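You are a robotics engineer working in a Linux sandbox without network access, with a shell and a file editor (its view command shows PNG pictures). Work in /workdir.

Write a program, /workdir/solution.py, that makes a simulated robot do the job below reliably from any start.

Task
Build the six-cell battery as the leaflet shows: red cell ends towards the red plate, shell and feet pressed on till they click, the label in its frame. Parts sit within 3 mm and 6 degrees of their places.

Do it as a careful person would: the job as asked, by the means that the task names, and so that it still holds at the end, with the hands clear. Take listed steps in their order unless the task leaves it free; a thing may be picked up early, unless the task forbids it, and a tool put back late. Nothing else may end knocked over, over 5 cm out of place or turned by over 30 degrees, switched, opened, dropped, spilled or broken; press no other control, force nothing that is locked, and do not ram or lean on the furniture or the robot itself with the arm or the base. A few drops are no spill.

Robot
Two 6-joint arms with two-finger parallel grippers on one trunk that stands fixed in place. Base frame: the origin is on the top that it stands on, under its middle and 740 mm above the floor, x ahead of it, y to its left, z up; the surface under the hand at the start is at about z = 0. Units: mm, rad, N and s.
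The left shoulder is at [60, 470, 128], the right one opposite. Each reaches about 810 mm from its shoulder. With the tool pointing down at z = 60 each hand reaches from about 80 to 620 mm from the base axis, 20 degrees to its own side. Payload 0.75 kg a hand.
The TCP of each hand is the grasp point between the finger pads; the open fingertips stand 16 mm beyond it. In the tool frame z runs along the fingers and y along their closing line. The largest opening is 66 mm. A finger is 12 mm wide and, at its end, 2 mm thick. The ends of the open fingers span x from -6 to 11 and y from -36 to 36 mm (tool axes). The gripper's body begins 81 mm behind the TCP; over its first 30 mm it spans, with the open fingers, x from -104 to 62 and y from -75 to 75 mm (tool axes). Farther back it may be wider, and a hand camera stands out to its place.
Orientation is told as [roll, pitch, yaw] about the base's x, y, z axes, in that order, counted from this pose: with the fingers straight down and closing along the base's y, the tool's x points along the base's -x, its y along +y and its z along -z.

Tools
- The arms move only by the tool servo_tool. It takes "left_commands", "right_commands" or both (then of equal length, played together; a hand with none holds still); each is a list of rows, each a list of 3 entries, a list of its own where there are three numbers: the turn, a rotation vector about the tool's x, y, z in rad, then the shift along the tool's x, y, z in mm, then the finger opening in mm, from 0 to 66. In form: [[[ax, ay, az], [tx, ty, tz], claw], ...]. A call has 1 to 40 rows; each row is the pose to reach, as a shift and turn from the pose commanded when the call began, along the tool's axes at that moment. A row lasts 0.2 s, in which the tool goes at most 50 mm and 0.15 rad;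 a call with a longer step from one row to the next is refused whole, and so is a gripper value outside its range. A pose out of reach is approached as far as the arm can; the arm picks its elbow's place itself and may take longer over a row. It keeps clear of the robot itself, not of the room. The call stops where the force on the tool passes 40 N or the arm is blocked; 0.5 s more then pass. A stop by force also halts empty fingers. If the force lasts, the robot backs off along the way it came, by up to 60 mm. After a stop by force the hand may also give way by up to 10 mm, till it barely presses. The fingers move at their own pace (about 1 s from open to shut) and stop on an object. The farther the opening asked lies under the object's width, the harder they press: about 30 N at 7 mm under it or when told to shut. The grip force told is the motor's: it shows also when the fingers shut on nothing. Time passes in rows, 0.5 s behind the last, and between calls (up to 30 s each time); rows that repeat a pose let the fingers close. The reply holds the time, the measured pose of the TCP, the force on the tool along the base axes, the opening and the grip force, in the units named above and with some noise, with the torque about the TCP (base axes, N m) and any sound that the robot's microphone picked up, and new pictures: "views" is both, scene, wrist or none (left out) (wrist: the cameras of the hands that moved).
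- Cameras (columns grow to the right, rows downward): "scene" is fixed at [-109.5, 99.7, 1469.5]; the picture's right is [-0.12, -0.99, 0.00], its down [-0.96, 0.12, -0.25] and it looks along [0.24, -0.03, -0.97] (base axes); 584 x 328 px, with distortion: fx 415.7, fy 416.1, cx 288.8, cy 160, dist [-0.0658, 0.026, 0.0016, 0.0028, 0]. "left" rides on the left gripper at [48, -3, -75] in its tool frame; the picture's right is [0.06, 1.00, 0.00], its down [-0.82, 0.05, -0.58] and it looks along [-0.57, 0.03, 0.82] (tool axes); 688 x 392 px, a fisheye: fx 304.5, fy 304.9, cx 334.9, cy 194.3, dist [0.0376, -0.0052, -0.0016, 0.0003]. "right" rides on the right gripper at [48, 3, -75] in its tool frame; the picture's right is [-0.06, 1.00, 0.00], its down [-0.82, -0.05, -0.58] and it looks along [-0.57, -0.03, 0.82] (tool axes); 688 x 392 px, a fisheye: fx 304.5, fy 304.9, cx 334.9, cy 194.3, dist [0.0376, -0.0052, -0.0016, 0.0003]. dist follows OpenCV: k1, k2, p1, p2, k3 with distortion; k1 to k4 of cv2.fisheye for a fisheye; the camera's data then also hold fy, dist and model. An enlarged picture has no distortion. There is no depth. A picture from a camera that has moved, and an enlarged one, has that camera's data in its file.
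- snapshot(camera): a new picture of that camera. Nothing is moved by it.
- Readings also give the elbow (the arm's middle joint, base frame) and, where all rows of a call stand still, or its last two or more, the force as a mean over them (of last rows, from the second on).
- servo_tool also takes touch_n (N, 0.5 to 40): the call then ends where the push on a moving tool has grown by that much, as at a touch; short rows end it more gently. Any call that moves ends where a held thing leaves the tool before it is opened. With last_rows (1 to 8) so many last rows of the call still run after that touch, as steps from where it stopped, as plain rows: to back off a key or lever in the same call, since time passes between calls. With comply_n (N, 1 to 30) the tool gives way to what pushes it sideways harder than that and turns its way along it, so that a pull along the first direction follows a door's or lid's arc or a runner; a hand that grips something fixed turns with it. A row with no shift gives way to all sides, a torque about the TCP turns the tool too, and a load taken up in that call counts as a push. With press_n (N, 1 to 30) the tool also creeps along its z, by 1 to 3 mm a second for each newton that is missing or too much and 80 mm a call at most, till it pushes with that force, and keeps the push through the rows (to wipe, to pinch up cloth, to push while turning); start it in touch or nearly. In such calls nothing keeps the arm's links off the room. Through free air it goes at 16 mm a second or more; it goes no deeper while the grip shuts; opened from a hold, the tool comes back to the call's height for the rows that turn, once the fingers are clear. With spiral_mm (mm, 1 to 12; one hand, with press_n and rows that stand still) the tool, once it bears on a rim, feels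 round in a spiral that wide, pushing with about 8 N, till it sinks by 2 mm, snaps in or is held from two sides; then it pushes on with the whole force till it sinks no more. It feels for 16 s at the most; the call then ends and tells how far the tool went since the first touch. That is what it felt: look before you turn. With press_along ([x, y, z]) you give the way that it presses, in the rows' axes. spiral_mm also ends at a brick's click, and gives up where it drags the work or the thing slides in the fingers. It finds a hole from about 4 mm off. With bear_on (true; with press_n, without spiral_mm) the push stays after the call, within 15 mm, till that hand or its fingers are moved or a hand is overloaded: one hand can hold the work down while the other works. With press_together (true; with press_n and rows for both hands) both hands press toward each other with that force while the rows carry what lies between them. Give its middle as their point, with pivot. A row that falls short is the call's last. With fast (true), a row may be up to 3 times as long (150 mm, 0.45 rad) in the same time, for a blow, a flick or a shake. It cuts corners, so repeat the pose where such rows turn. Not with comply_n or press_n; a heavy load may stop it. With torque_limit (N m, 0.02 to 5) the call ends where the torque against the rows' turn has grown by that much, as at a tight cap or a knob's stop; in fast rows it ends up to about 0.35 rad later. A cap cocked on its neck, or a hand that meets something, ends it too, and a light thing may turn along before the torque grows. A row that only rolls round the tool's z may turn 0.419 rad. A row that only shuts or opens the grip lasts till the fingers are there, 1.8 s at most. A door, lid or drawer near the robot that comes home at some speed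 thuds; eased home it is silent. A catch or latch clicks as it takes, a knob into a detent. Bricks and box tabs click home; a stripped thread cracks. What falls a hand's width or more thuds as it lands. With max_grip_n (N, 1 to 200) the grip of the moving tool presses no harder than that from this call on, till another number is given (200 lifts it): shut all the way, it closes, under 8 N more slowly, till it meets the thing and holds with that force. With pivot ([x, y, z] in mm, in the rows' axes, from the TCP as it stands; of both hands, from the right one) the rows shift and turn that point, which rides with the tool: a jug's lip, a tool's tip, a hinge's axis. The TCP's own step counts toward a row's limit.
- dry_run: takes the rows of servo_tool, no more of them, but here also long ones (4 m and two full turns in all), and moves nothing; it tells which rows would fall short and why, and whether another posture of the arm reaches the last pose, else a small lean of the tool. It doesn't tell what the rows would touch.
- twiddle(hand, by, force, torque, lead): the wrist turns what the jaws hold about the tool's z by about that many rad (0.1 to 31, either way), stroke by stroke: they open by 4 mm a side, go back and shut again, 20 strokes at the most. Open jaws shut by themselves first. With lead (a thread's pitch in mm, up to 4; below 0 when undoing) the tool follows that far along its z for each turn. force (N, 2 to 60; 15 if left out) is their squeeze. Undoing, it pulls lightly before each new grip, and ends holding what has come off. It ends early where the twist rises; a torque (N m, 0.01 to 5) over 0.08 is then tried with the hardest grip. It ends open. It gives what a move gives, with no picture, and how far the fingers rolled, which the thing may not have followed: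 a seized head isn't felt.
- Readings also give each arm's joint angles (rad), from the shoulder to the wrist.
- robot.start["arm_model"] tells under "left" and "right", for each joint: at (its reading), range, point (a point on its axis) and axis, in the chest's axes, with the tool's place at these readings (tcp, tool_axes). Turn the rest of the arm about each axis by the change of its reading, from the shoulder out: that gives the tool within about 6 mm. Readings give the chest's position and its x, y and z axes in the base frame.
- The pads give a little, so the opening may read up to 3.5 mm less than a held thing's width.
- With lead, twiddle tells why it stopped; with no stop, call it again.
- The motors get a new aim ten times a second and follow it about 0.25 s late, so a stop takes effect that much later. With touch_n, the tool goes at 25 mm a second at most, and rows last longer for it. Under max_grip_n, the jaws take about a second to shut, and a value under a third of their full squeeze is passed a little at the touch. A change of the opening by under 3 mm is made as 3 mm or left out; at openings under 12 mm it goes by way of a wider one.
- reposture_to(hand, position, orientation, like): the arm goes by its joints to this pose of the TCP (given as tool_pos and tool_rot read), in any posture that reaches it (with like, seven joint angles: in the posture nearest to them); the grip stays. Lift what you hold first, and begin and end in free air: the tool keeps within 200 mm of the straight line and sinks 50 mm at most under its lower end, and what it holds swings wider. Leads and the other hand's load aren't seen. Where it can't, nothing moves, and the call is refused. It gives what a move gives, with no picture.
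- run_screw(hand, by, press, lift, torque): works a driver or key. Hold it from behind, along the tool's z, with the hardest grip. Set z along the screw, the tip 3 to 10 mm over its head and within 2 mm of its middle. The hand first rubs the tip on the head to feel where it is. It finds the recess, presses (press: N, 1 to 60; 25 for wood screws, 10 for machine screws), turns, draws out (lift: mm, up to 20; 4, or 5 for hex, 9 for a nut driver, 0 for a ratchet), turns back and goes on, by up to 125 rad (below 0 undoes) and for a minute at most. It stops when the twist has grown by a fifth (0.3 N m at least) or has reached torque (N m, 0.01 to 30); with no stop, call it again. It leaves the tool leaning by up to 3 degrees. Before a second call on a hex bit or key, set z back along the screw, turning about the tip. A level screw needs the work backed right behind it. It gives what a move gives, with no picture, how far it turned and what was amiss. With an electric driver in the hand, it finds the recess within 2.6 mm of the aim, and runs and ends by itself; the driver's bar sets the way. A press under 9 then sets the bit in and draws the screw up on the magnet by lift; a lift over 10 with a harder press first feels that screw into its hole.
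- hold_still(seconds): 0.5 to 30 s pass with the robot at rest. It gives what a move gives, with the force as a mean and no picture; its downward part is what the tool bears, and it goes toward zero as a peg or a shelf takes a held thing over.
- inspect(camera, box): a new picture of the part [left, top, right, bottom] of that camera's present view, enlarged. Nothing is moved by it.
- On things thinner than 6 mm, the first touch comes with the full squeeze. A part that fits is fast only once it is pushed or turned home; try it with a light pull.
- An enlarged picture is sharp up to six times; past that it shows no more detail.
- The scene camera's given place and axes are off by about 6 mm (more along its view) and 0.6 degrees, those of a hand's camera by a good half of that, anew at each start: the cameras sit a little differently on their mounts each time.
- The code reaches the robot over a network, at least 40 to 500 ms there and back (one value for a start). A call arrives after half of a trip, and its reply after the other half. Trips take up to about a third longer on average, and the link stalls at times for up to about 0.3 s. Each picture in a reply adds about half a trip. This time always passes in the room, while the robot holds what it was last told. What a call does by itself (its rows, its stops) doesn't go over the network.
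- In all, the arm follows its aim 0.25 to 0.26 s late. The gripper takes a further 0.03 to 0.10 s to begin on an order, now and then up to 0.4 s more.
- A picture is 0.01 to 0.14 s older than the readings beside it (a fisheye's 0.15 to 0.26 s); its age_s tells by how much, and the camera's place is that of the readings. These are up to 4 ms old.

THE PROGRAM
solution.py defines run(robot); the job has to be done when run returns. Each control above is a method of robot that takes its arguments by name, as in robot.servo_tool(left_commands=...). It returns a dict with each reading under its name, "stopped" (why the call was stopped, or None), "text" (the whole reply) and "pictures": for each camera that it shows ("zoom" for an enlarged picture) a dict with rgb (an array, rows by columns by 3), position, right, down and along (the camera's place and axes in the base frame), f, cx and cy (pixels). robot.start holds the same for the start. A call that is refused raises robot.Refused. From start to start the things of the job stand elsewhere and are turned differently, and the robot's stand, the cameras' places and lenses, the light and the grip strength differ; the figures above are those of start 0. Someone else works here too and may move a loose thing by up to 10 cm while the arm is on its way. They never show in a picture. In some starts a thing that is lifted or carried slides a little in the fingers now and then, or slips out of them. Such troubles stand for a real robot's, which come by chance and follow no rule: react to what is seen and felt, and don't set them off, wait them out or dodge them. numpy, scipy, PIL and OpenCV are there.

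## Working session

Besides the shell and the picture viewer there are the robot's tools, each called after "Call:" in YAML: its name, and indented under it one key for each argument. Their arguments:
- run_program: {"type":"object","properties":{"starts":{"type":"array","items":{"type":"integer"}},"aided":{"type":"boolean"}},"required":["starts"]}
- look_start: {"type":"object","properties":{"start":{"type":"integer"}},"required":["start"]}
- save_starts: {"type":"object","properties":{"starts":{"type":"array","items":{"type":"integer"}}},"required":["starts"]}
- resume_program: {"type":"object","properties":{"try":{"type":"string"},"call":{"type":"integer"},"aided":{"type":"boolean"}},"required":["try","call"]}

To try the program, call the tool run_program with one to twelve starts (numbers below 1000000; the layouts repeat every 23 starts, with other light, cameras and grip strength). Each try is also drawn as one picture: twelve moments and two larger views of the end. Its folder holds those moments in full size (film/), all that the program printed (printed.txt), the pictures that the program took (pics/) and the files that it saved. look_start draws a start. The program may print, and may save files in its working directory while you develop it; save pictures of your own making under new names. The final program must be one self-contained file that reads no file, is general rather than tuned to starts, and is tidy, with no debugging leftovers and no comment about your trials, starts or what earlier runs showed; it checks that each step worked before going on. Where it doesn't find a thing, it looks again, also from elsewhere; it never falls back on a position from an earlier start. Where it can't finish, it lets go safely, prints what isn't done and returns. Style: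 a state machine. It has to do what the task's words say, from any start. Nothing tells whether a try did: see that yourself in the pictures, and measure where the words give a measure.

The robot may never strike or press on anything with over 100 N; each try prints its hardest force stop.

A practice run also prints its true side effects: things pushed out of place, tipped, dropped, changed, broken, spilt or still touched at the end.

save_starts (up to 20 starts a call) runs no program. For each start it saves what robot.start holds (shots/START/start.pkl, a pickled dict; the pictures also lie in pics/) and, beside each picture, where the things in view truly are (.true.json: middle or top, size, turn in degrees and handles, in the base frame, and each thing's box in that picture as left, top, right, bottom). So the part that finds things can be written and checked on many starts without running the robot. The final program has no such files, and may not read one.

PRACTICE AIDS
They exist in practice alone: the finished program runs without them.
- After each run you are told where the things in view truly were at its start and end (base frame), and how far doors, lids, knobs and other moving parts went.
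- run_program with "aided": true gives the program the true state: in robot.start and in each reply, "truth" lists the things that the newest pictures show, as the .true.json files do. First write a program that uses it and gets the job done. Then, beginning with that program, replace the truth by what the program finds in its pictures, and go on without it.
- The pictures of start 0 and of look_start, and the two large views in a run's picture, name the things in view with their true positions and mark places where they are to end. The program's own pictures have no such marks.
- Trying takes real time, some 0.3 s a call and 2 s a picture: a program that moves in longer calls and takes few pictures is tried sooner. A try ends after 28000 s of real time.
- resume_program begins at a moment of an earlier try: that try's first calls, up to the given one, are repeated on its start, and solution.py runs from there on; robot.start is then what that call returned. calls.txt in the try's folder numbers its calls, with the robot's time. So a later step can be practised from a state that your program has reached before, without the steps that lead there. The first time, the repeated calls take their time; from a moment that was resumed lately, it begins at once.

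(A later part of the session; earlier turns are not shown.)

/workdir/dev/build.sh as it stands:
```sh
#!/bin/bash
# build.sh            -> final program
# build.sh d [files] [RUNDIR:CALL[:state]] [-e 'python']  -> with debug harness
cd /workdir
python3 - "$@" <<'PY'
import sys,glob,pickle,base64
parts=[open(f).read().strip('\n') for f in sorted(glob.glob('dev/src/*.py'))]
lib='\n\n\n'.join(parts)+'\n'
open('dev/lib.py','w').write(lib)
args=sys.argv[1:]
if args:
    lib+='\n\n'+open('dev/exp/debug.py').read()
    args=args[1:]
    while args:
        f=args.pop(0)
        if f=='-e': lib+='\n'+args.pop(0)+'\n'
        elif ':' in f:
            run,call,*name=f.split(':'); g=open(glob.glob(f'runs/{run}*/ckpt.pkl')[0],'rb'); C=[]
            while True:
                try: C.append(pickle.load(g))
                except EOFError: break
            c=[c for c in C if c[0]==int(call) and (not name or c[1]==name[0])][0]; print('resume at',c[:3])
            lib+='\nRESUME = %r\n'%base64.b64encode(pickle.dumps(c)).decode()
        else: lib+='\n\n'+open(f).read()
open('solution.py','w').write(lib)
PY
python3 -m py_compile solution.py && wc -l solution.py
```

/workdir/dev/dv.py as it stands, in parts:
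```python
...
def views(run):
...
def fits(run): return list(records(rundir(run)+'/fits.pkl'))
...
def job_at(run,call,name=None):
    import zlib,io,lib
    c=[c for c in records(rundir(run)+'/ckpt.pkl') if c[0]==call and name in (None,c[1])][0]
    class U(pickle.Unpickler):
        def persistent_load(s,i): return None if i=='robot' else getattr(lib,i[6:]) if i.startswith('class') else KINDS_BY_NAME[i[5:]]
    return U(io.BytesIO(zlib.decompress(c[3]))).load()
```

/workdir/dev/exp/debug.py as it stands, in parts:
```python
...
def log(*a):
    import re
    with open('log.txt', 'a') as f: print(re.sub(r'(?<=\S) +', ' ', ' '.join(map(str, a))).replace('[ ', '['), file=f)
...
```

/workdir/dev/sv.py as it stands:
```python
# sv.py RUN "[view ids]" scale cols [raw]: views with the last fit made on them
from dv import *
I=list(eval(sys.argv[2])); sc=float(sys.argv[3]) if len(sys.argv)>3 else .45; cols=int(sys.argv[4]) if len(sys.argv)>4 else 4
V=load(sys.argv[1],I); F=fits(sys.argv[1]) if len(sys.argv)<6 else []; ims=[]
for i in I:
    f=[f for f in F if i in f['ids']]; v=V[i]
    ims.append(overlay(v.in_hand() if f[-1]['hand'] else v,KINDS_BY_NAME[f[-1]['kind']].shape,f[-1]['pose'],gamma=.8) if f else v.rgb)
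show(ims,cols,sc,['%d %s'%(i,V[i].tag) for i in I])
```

Call:
run_program:
  starts: [0,6,9,11]
  aided: true

```text
start 0: the program ran to its end; ended at 1614 s after 893 calls; force stops 1, the hardest at 46 N; side effects: none; picture: runs/023_start0/film.png
truly, at the start (base frame, mm): round cell middle [141.0, -19.0, 9.0], turned 21.0 degrees; round cell middle [407.0, 22.0, 9.0], turned 133.0 degrees; round cell middle [251.0, 324.0, 17.0], turned -148.0 degrees; round cell middle [125.0, 132.0, 13.0], turned -140.0 degrees; round cell middle [393.0, -103.0, 9.0], turned -81.0 degrees; round cell middle [142.0, -144.0, 9.0], turned 109.0 degrees; black contact plate middle [335.0, 178.0, 15.0], turned -110.0 degrees; white contact plate middle [369.0, 273.0, 15.0], turned -110.0 degrees; white contact plate middle [319.0, 131.0, 15.0], turned -110.0 degrees; red contact plate middle [352.0, 226.0, 15.0], turned -110.0 degrees; green protection board middle [72.0, -256.0, 9.0], turned -105.0 degrees; yellow connector middle [178.0, -255.0, 9.0], turned 159.0 degrees; rating label middle [463.0, -133.0, 75.0], turned -79.0 degrees; upper shell middle [441.0, -372.0, 16.0], turned 82.0 degrees; rubber foot middle [317.0, -449.0, 10.0], turned 34.0 degrees; rubber foot middle [354.0, -235.0, 4.0], turned 129.0 degrees
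truly, at the end (base frame, mm): round cell middle [282.0, -100.0, 19.0], turned -90.0 degrees; round cell middle [259.0, -30.0, 19.0], turned -90.0 degrees; round cell middle [260.0, -170.0, 19.0], turned -90.0 degrees; round cell middle [282.0, -171.0, 19.0], turned -90.0 degrees; white contact plate middle [270.0, -135.0, 19.0], turned -90.0 degrees; green protection board middle [296.0, -70.0, 19.0], turned -90.0 degrees; yellow connector middle [297.0, -170.0, 20.0], turned -90.0 degrees; rating label middle [463.0, -133.0, 75.0], turned -79.0 degrees; upper shell middle [275.0, -100.0, 26.0], turned 90.0 degrees; rubber foot middle [275.0, -190.0, 36.0], turned 77.0 degrees; rubber foot middle [275.0, -10.0, 36.0], turned 138.0 degrees; parts board middle [332.0, -433.0, 6.0], turned -84.0 degrees; parts board middle [275.0, 227.0, 7.0], turned -110.0 degrees; lower shell middle [275.0, -100.0, 15.0], turned -90.0 degrees; leaflet middle [584.0, 213.0, 133.0], turned -90.0 degrees; label feeder middle [500.0, -126.0, 38.0], turned -79.0 degrees
Trouble: stopped in row 2 (right hand): the held thing left the tool; the commanded pose is now the measured one
Trouble: the fingers do not get round the foot
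Trouble: the foot is not where it was
Trouble: the foot is not where it was
Trouble: stopped in row 2 (right hand): the force on the tool passed its limit at 46 N (the readings are from after the stop); the commanded pose is now the measured one
Not done: the label of step 7
calls 893 t 1614.5 cpu 75

start 6: the program ran to its end; ended at 782 s after 426 calls; force stops 2, the hardest at 44 N; side effects: none; picture: runs/023_start6/film.png
truly, at the start (base frame, mm): round cell middle [172.0, -87.0, 9.0], turned 138.0 degrees; round cell middle [133.0, -6.0, 9.0], turned -138.0 degrees; round cell middle [352.0, 369.0, 12.0], turned 116.0 degrees; round cell middle [464.0, 322.0, 9.0], turned 59.0 degrees; round cell middle [-16.0, 122.0, 9.0], turned 127.0 degrees; round cell middle [159.0, 73.0, 9.0], turned 76.0 degrees; black contact plate middle [387.0, 201.0, 15.0], turned -87.0 degrees; white contact plate middle [382.0, 301.0, 15.0], turned -87.0 degrees; white contact plate middle [390.0, 151.0, 15.0], turned -87.0 degrees; red contact plate middle [384.0, 251.0, 15.0], turned -87.0 degrees; green protection board middle [474.0, -472.0, 3.0], turned -104.0 degrees; yellow connector middle [147.0, -257.0, 9.0], turned 173.0 degrees; rating label middle [375.0, -129.0, 75.0], turned -95.0 degrees; upper shell middle [453.0, -356.0, 16.0], turned 178.0 degrees; rubber foot middle [120.0, -349.0, 4.0], turned -172.0 degrees; rubber foot middle [363.0, -254.0, 4.0], turned 7.0 degrees
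truly, at the end (base frame, mm): round cell middle [172.0, -87.0, 9.0], turned 138.0 degrees; round cell middle [133.0, -6.0, 9.0], turned -138.0 degrees; round cell middle [354.0, 370.0, 12.0], turned 116.0 degrees; round cell middle [464.0, 322.0, 9.0], turned 59.0 degrees; round cell middle [-16.0, 122.0, 9.0], turned 127.0 degrees; round cell middle [159.0, 73.0, 9.0], turned 76.0 degrees; black contact plate middle [270.0, 6.0, 19.0], turned -90.0 degrees; white contact plate middle [270.0, -65.0, 19.0], turned -90.0 degrees; white contact plate middle [270.0, -135.0, 19.0], turned 90.0 degrees; red contact plate middle [270.0, -205.0, 19.0], turned -90.0 degrees; green protection board middle [474.0, -472.0, 3.0], turned -104.0 degrees; yellow connector middle [147.0, -257.0, 9.0], turned 173.0 degrees; rating label middle [375.0, -129.0, 75.0], turned -95.0 degrees; upper shell middle [453.0, -356.0, 16.0], turned 178.0 degrees; rubber foot middle [120.0, -349.0, 4.0], turned -172.0 degrees; rubber foot middle [363.0, -254.0, 4.0], turned 7.0 degrees
Trouble: the fingers do not get round the board
Trouble: the fingers do not get round the board
Trouble: the fingers do not get round the board
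Trouble: the fingers do not get round the board
Trouble: stopped in row 4 (right hand): the force on the tool passed its limit at 44 N (the readings are from after the stop); the commanded pose is now the measured one
Trouble: the fingers do not get round the board
Trouble: the fingers do not get round the board
Trouble: the fingers do not get round the board
Trouble: stopped in row 5 (right hand): the force on the tool passed its limit at 44 N (the readings are from after the stop); the commanded pose is now the measured one
Not done: the board of step 3
Not done: the connector of step 3
Not done: the cell of step 4
Not done: the cell of step 4
Not done: the cell of step 4
Not done: the cell of step 4
Not done: the cell of step 4
Not done: the cell of step 4
Not done: the upper shell of step 5
Not done: the foot of step 6
Not done: the foot of step 6
Not done: the label of step 7
calls 426 t 782.1 cpu 49

start 9: the program ran to its end; ended at 2032 s after 986 calls; force stops 2, the hardest at 41 N; side effects: none; picture: runs/023_start9/film.png
truly, at the start (base frame, mm): round cell middle [222.0, 367.0, 9.0], turned -171.0 degrees; round cell middle [220.0, 82.0, 15.0], turned -15.0 degrees; round cell middle [163.0, -59.0, 9.0], turned -180.0 degrees; round cell middle [178.0, -152.0, 9.0], turned -72.0 degrees; round cell middle [374.0, -16.0, 9.0], turned -55.0 degrees; round cell middle [109.0, 332.0, 9.0], turned 152.0 degrees; black contact plate middle [377.0, 165.0, 15.0], turned -90.0 degrees; white contact plate middle [377.0, 265.0, 15.0], turned -90.0 degrees; white contact plate middle [377.0, 115.0, 15.0], turned -90.0 degrees; red contact plate middle [377.0, 215.0, 15.0], turned -90.0 degrees; green protection board middle [138.0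, -241.0, 9.0], turned -179.0 degrees; yellow connector middle [124.0, -362.0, 9.0], turned -12.0 degrees; rating label middle [464.0, -100.0, 75.0], turned -99.0 degrees; upper shell middle [460.0, -389.0, 15.0], turned 6.0 degrees; rubber foot middle [455.0, -219.0, 4.0], turned 66.0 degrees; rubber foot middle [265.0, -388.0, 10.0], turned 95.0 degrees
truly, at the end (base frame, mm): round cell middle [259.0, -101.0, 19.0], turned -91.0 degrees; round cell middle [259.0, -171.0, 19.0], turned -90.0 degrees; round cell middle [281.0, -171.0, 19.0], turned -90.0 degrees; round cell middle [281.0, -101.0, 19.0], turned -90.0 degrees; green protection board middle [296.0, -70.0, 19.0], turned -90.0 degrees; yellow connector middle [297.0, -171.0, 19.0], turned -90.0 degrees; rating label middle [464.0, -100.0, 75.0], turned -99.0 degrees; upper shell middle [275.0, -100.0, 26.0], turned 90.0 degrees; rubber foot middle [275.0, -10.0, 36.0], turned 28.0 degrees; rubber foot middle [275.0, -190.0, 36.0], turned 107.0 degrees; parts board middle [311.0, -401.0, 6.0], turned -88.0 degrees; parts board middle [304.0, 192.0, 7.0], turned -90.0 degrees; lower shell middle [275.0, -100.0, 15.0], turned -90.0 degrees; leaflet middle [584.0, 200.0, 133.0], turned -90.0 degrees; label feeder middle [502.0, -106.0, 38.0], turned -99.0 degrees
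Trouble: the white plate does not go home
Trouble: the left arm has no clear way
Trouble: stopped in row 2 (right hand): the force on the tool passed its limit at 40 N (the readings are from after the stop); the commanded pose is now the measured one
Trouble: stopped in row 2 (right hand): the force on the tool passed its limit at 41 N (the readings are from after the stop); the commanded pose is now the measured one
Not done: the label of step 7
calls 986 t 2031.5 cpu 81

start 11: the program ran to its end; ended at 1802 s after 889 calls; force stops 0; side effects: none; picture: runs/023_start11/film.png
truly, at the start (base frame, mm): round cell middle [200.0, 518.0, 14.0], turned -74.0 degrees; round cell middle [459.0, 421.0, 9.0], turned -135.0 degrees; round cell middle [252.0, 568.0, 9.0], turned 54.0 degrees; round cell middle [104.0, 114.0, 9.0], turned -110.0 degrees; round cell middle [379.0, 136.0, 9.0], turned 92.0 degrees; round cell middle [100.0, 292.0, 9.0], turned 68.0 degrees; black contact plate middle [377.0, 365.0, 15.0], turned -90.0 degrees; white contact plate middle [377.0, 465.0, 15.0], turned -90.0 degrees; white contact plate middle [377.0, 315.0, 15.0], turned -90.0 degrees; red contact plate middle [377.0, 415.0, 15.0], turned -90.0 degrees; green protection board middle [167.0, 98.0, 9.0], turned -99.0 degrees; yellow connector middle [280.0, -202.0, 15.0], turned -156.0 degrees; rating label middle [474.0, 110.0, 75.0], turned -92.0 degrees; upper shell middle [362.0, -157.0, 16.0], turned -108.0 degrees; rubber foot middle [475.0, -69.0, 4.0], turned 150.0 degrees; rubber foot middle [134.0, -132.0, 4.0], turned 143.0 degrees
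truly, at the end (base frame, mm): round cell middle [283.0, 29.0, 19.0], turned -90.0 degrees; round cell middle [260.0, 29.0, 19.0], turned -90.0 degrees; round cell middle [283.0, 99.0, 19.0], turned -90.0 degrees; green protection board middle [298.0, 129.0, 19.0], turned -90.0 degrees; yellow connector middle [298.0, 29.0, 19.0], turned -90.0 degrees; rating label middle [474.0, 110.0, 75.0], turned -92.0 degrees; upper shell middle [275.0, 100.0, 26.0], turned -90.0 degrees; rubber foot middle [475.0, -69.0, 4.0], turned 150.0 degrees; rubber foot middle [134.0, -132.0, 4.0], turned 143.0 degrees; parts board middle [305.0, 390.0, 7.0], turned -90.0 degrees; parts board middle [247.0, -247.0, 6.0], turned -106.0 degrees; leaflet middle [584.0, 400.0, 133.0], turned -90.0 degrees; lower shell middle [275.0, 100.0, 15.0], turned -90.0 degrees; label feeder middle [512.0, 108.0, 38.0], turned -92.0 degrees
Trouble: stopped in row 24 (left hand): the held thing left the tool; the commanded pose is now the measured one
Trouble: the upper shell does not go home
Trouble: stopped in row 8 (left hand): the held thing left the tool; the commanded pose is now the measured one
Trouble: the left arm has no clear way
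Trouble: stopped in row 22 (right hand): the arm was blocked (upper arm on something outside); the commanded pose is now the measured one
Trouble: stopped in row 22 (right hand): the arm was blocked (upper arm on something outside); the commanded pose is now the measured one
Trouble: stopped in row 22 (right hand): the arm was blocked (upper arm on something outside); the commanded pose is now the measured one
Trouble: the left arm has no clear way
Trouble: stopped in row 22 (right hand): the arm was blocked (upper arm on something outside); the commanded pose is now the measured one
Trouble: the left arm has no clear way
Not done: the upper shell of step 5
Not done: the foot of step 6
Not done: the foot of step 6
Not done: the label of step 7
calls 889 t 1802.3 cpu 85
```

```bash
cd /workdir
awk '/insert upper shell/,0' runs/023_start0/log.txt | grep -v "settle\|grip . [12]" | cut -c1-190 | head -90
```

```text
#674 t1279 cpu62 insert upper shell [0. 0.5]
      new keys {'1.24 times; it has an f, cx and cy of its own': ''}
    fit measure_load v[122] 0.98 (0.70 0.57) moved [-0.1 -0. -0.1 -0. -0.2 -0.1]
    descend [-0.1 0.2 0.7] F [0.2 0.9 1.6] #682
    grip r 63.4 -> 63.3
#684 t1296 cpu63 check upper shell [0. 0.5]
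      new keys {'1.49 times; it has an f, cx and cy of its own': ''}
      new keys {'1.57 times; it has an f, cx and cy of its own': ''}
    fit check v[123, 124] 1.00 (0.61 0.79) moved [0.2 0.1 0.7 0.7 0.6 0.1] each ['1.04', '0.96'] vs truth [-0.1 -6. -2.8] tilt 0
#688 t1300 cpu63 press upper shell [0. 0.5]
    grip r 0 -> 0.0
    descend [0.4 0.3 1.2] F [0.4 1.6 4.4] #697
    push 9 [0.1 -0.1 0.8] F [0.3 1.9 13.4] #698
    push 15 [-0.2 -0.5 0.9] F [3.4 6.2 20.1] #699
      new keys {'heard': 'snap'}
      #700 servo_tool: heard: snap
    push 21 [-0.1 -0.2 -0. ] F [4.2 8. 22.7] #700
    push 26 [-0.2 -0.2 -0.1] F [4.2 10.8 30.9] #701
    push 30 [-0.3 -0.2 -0.1] F [4.1 9.3 34.8] #702
    push 30 [-0.4 -0.3 -0.1] F [3.8 7.3 31.3] #703
    descend [0.1 0. 0.7] F [-0.1 -1.8 -1.2] #712
    push 9 [0.1 0.2 0.3] F [3.8 6. 17.2] #713
    push 15 [0. 0.1 0.1] F [3.2 5.6 21.9] #714
    push 21 [-0.1 0.1 0. ] F [3.8 7.1 27.7] #715
    push 26 [-0.2 0.1 0. ] F [4.7 8.1 32.5] #716
    push 30 [-0.3 0.1 -0.1] F [3.2 7.5 32.8] #717
    push 30 [-0.4 0.1 0. ] F [4.3 6.4 30.9] #718
    descend [0.4 0.5 0.2] F [0.7 1.5 0.5] #726
    push 9 [0.3 0.9 -0.8] F [3.9 7.1 11.8] #727
    push 15 [0.1 0.9 -0.9] F [2.4 4.7 19.3] #728
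    push 21 [0.1 0.8 -0.9] F [3.1 5.3 21.6] #729
    push 26 [0.1 0.8 -1. ] F [5.3 9.7 32.1] #730
    push 30 [-0. 0.8 -1.1] F [6.7 11.9 35.3] #731
    push 30 [-0. 0.8 -1. ] F [5.4 11.2 33.8] #732
#733 t1360 cpu64 fetch foot [-90. 0.5]
    plan right 0.0 at [351.3 -241.2 6.8] hold [0. 0. -2.] lean 0.00 roll 0.00 
    fit locate v[125] 1.21 (0.73 0.99) moved [-0.7 0.8 -3.9 0.7 -10.4 -0.5] vs truth [-3.7 -7.5 -1. ] tilt 0
    plan right 0.2 at [350.3 -242.5 3. ] hold [0. 0. -2.] lean 0.00 roll 0.00 
      new keys {'5.58 times; it has an f, cx and cy of its own': ''}
    fit fetch v[125, 126] 1.07 (0.57 0.99) moved [0.1 -0. 0.4 -0.5 -1.1 -0.1] each ['1.11', '1.03'] vs truth [-3.6 -7.4 -0.6] tilt 0
    grip r 0 -> 12.3
#746 t1383 cpu65 insert foot [-90. 0.5]
      new keys {'5.31 times; it has an f, cx and cy of its own': ''}
    fit measure_load v[127] 1.11 (0.61 1.00) moved [0.6 0.1 -0.1 0. -0.1 0. ]
    descend [0.7 0.3 1.9] F [0.2 0.4 -0.5] #754
#756 t1398 cpu65 check foot [-90. 0.5]
      new keys {'5.49 times; it has an f, cx and cy of its own': ''}
      new keys {'3.75 times; it has an f, cx and cy of its own': ''}
    fit check v[128, 129] 1.01 (0.56 0.91) moved [0.3 0.7 1.3 0.2 -1.4 0.1] each ['0.94', '1.09'] vs truth [1.6 -6.7 -0.7] tilt 0
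#760 t1403 cpu66 press foot [-90. 0.5]
    grip r 0 -> 0.0
    descend [0. 0.2 0.6] F [-1.2 -0.3 3.2] #771
    push 9 [-0.3 -0.2 0.3] F [0.4 2.3 12. ] #772
      #773 servo_tool: heard: snap
    push 15 [-0.4 -0.3 -0.7] F [0.2 0.9 18.8] #773
    push 21 [-0.4 -0.3 -0.9] F [4.7 9.3 28.4] #774
    push 26 [-0.5 -0.4 -0.9] F [2.7 3.9 25.3] #775
    push 30 [-0.5 -0.3 -1. ] F [4.5 11.1 34.8] #776
    push 30 [-0.5 -0.3 -1. ] F [3.4 10.7 35.1] #777
#778 t1428 cpu66 fetch foot [90. 0.5]
    plan right 0.0 at [309.1 -453.9 5.7] hold [0. 0. -2.] lean 0.00 roll 0.00 
      new keys {'3.86 times; it has an f, cx and cy of its own': ''}
    fit locate v[130] 1.16 (0.67 1.00) moved [0.2 0.4 2.9 -0.5 1.6 -0.2] vs truth [-8.2 -4.6 -1.4] tilt 0
    plan right 0.0 at [308.8 -453.6 8.6] hold [0. 0. -2.] lean 0.00 roll 0.00 
    fit fetch v[130, 131] 0.98 (0.50 0.99) moved [-0.8 0.2 1.9 -1.2 -4.2 -0.8] each ['1.01', '0.99'] vs truth [-8.9 -5.1 0.5] tilt 0
  !! Trouble('the fingers do not get round the foot') <- fetch take
#790 t1452 cpu67 recover foot [90. 0.5]
    grip r 33.2 -> 32.2
#792 t1456 cpu67 fetch foot [90. 0.5]
    plan right 0.0 at [308.1 -454.1 10.5] hold [0. 0. -2.] lean 0.00 roll 0.00 
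      new keys {'3.78 times; it has an f, cx and cy of its own': ''}
    fit locate v[132] 1.17 (0.68 1.00) moved [-3.6 -1. 1.5 -0.2 -0.9 -0.1] vs truth [-8. -4.8 -1.5] tilt 0
    plan right 0.0 at [309. -453.8 8.5] hold [0. 0. -2.] lean 0.00 roll 0.00 
      new keys {'5.55 times; it has an f, cx and cy of its own': ''}
    fit fetch v[132, 133] 0.93 (0.46 0.99) moved [-0.7 0.2 1.5 -1.2 -7.6 -1.1] each ['1.07', '0.84'] vs truth [-8.6 -5.2 -0. ] tilt 0
  !! Trouble('the foot is not where it was') <- fetch
#797 t1465 cpu68 recover foot [90. 0.5]
#799 t1468 cpu69 fetch foot [90. 0.5]
    plan right 0.0 at [309. -453.8 8.5] hold [0. 0. -2.] lean 0.00 roll 0.00 
    fit locate v[134] 1.19 (0.69 1.00) moved [0.7 0.6 0. 0.4 -0.2 0.1] vs truth [-7.9 -3.9 -1.5] tilt 0
    plan right 0.1 at [309.1 -452.9 8.5] hold [0. 0. -2.] lean 0.00 roll 0.00 
      new keys {'5.61 times; it has an f, cx and cy of its own': ''}
    fit fetch v[134, 135] 0.90 (0.45 0.93) moved [-1.4 -0.7 1.8 -0.7 -1.1 -0.3] each ['0.82', '1.02'] vs truth [-8.4 -5.4 0.2] tilt 0
  !! Trouble('the foot is not where it was') <- fetch
#804 t1478 cpu69 recover foot [90. 0.5]
#806 t1482 cpu70 fetch foot [90. 0.5]
    plan right 0.1 at [309.1 -452.9 8.5] hold [0. 0. -2.] lean 0.00 roll 0.00 
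      new keys {'3.90 times; it has an f, cx and cy of its own': ''}
    fit locate v[136] 1.18 (0.68 1.00) moved [-0.5 -0.5 0.1 -0.2 0. -0. ] vs truth [-7.9 -4.5 -1.4] tilt 0
    plan right 0.1 at [309.1 -453.5 8.6] hold [0. 0. -2.] lean 0.00 roll 0.00 
```

```bash
cd /workdir; wc -l dev/src/*; cat dev/build.sh
```

```text
  100 dev/src/10_geometry.py
  164 dev/src/15_pictures.py
  293 dev/src/20_arm.py
  164 dev/src/25_fit.py
  144 dev/src/30_jig.py
  184 dev/src/35_parts.py
  161 dev/src/40_bench.py
  107 dev/src/45_plans.py
  189 dev/src/50_skills.py
  286 dev/src/60_job.py
 1792 total
#!/bin/bash
# build.sh            -> final program
# build.sh d [files] [RUNDIR:CALL[:state]] [-e 'python']  -> with debug harness
cd /workdir
python3 - "$@" <<'PY'
import sys,glob,pickle,base64
parts=[open(f).read().strip('\n') for f in sorted(glob.glob('dev/src/*.py'))]
lib='\n\n\n'.join(parts)+'\n'
open('dev/lib.py','w').write(lib)
args=sys.argv[1:]
if args:
    lib+='\n\n'+open('dev/exp/debug.py').read()
    args=args[1:]
    while args:
        f=args.pop(0)
        if f=='-e': lib+='\n'+args.pop(0)+'\n'
        elif ':' in f:
            run,call,*name=f.split(':'); g=open(glob.glob(f'runs/{run}*/ckpt.pkl')[0],'rb'); C=[]
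            while True:
                try: C.append(pickle.load(g))
                except EOFError: break
            c=[c for c in C if c[0]==int(call) and (not name or c[1]==name[0])][0]; print('resume at',c[:3])
            lib+='\nRESUME = %r\n'%base64.b64encode(pickle.dumps(c)).decode()
        else: lib+='\n\n'+open(f).read()
open('solution.py','w').write(lib)
PY
python3 -m py_compile solution.py && wc -l solution.py
```

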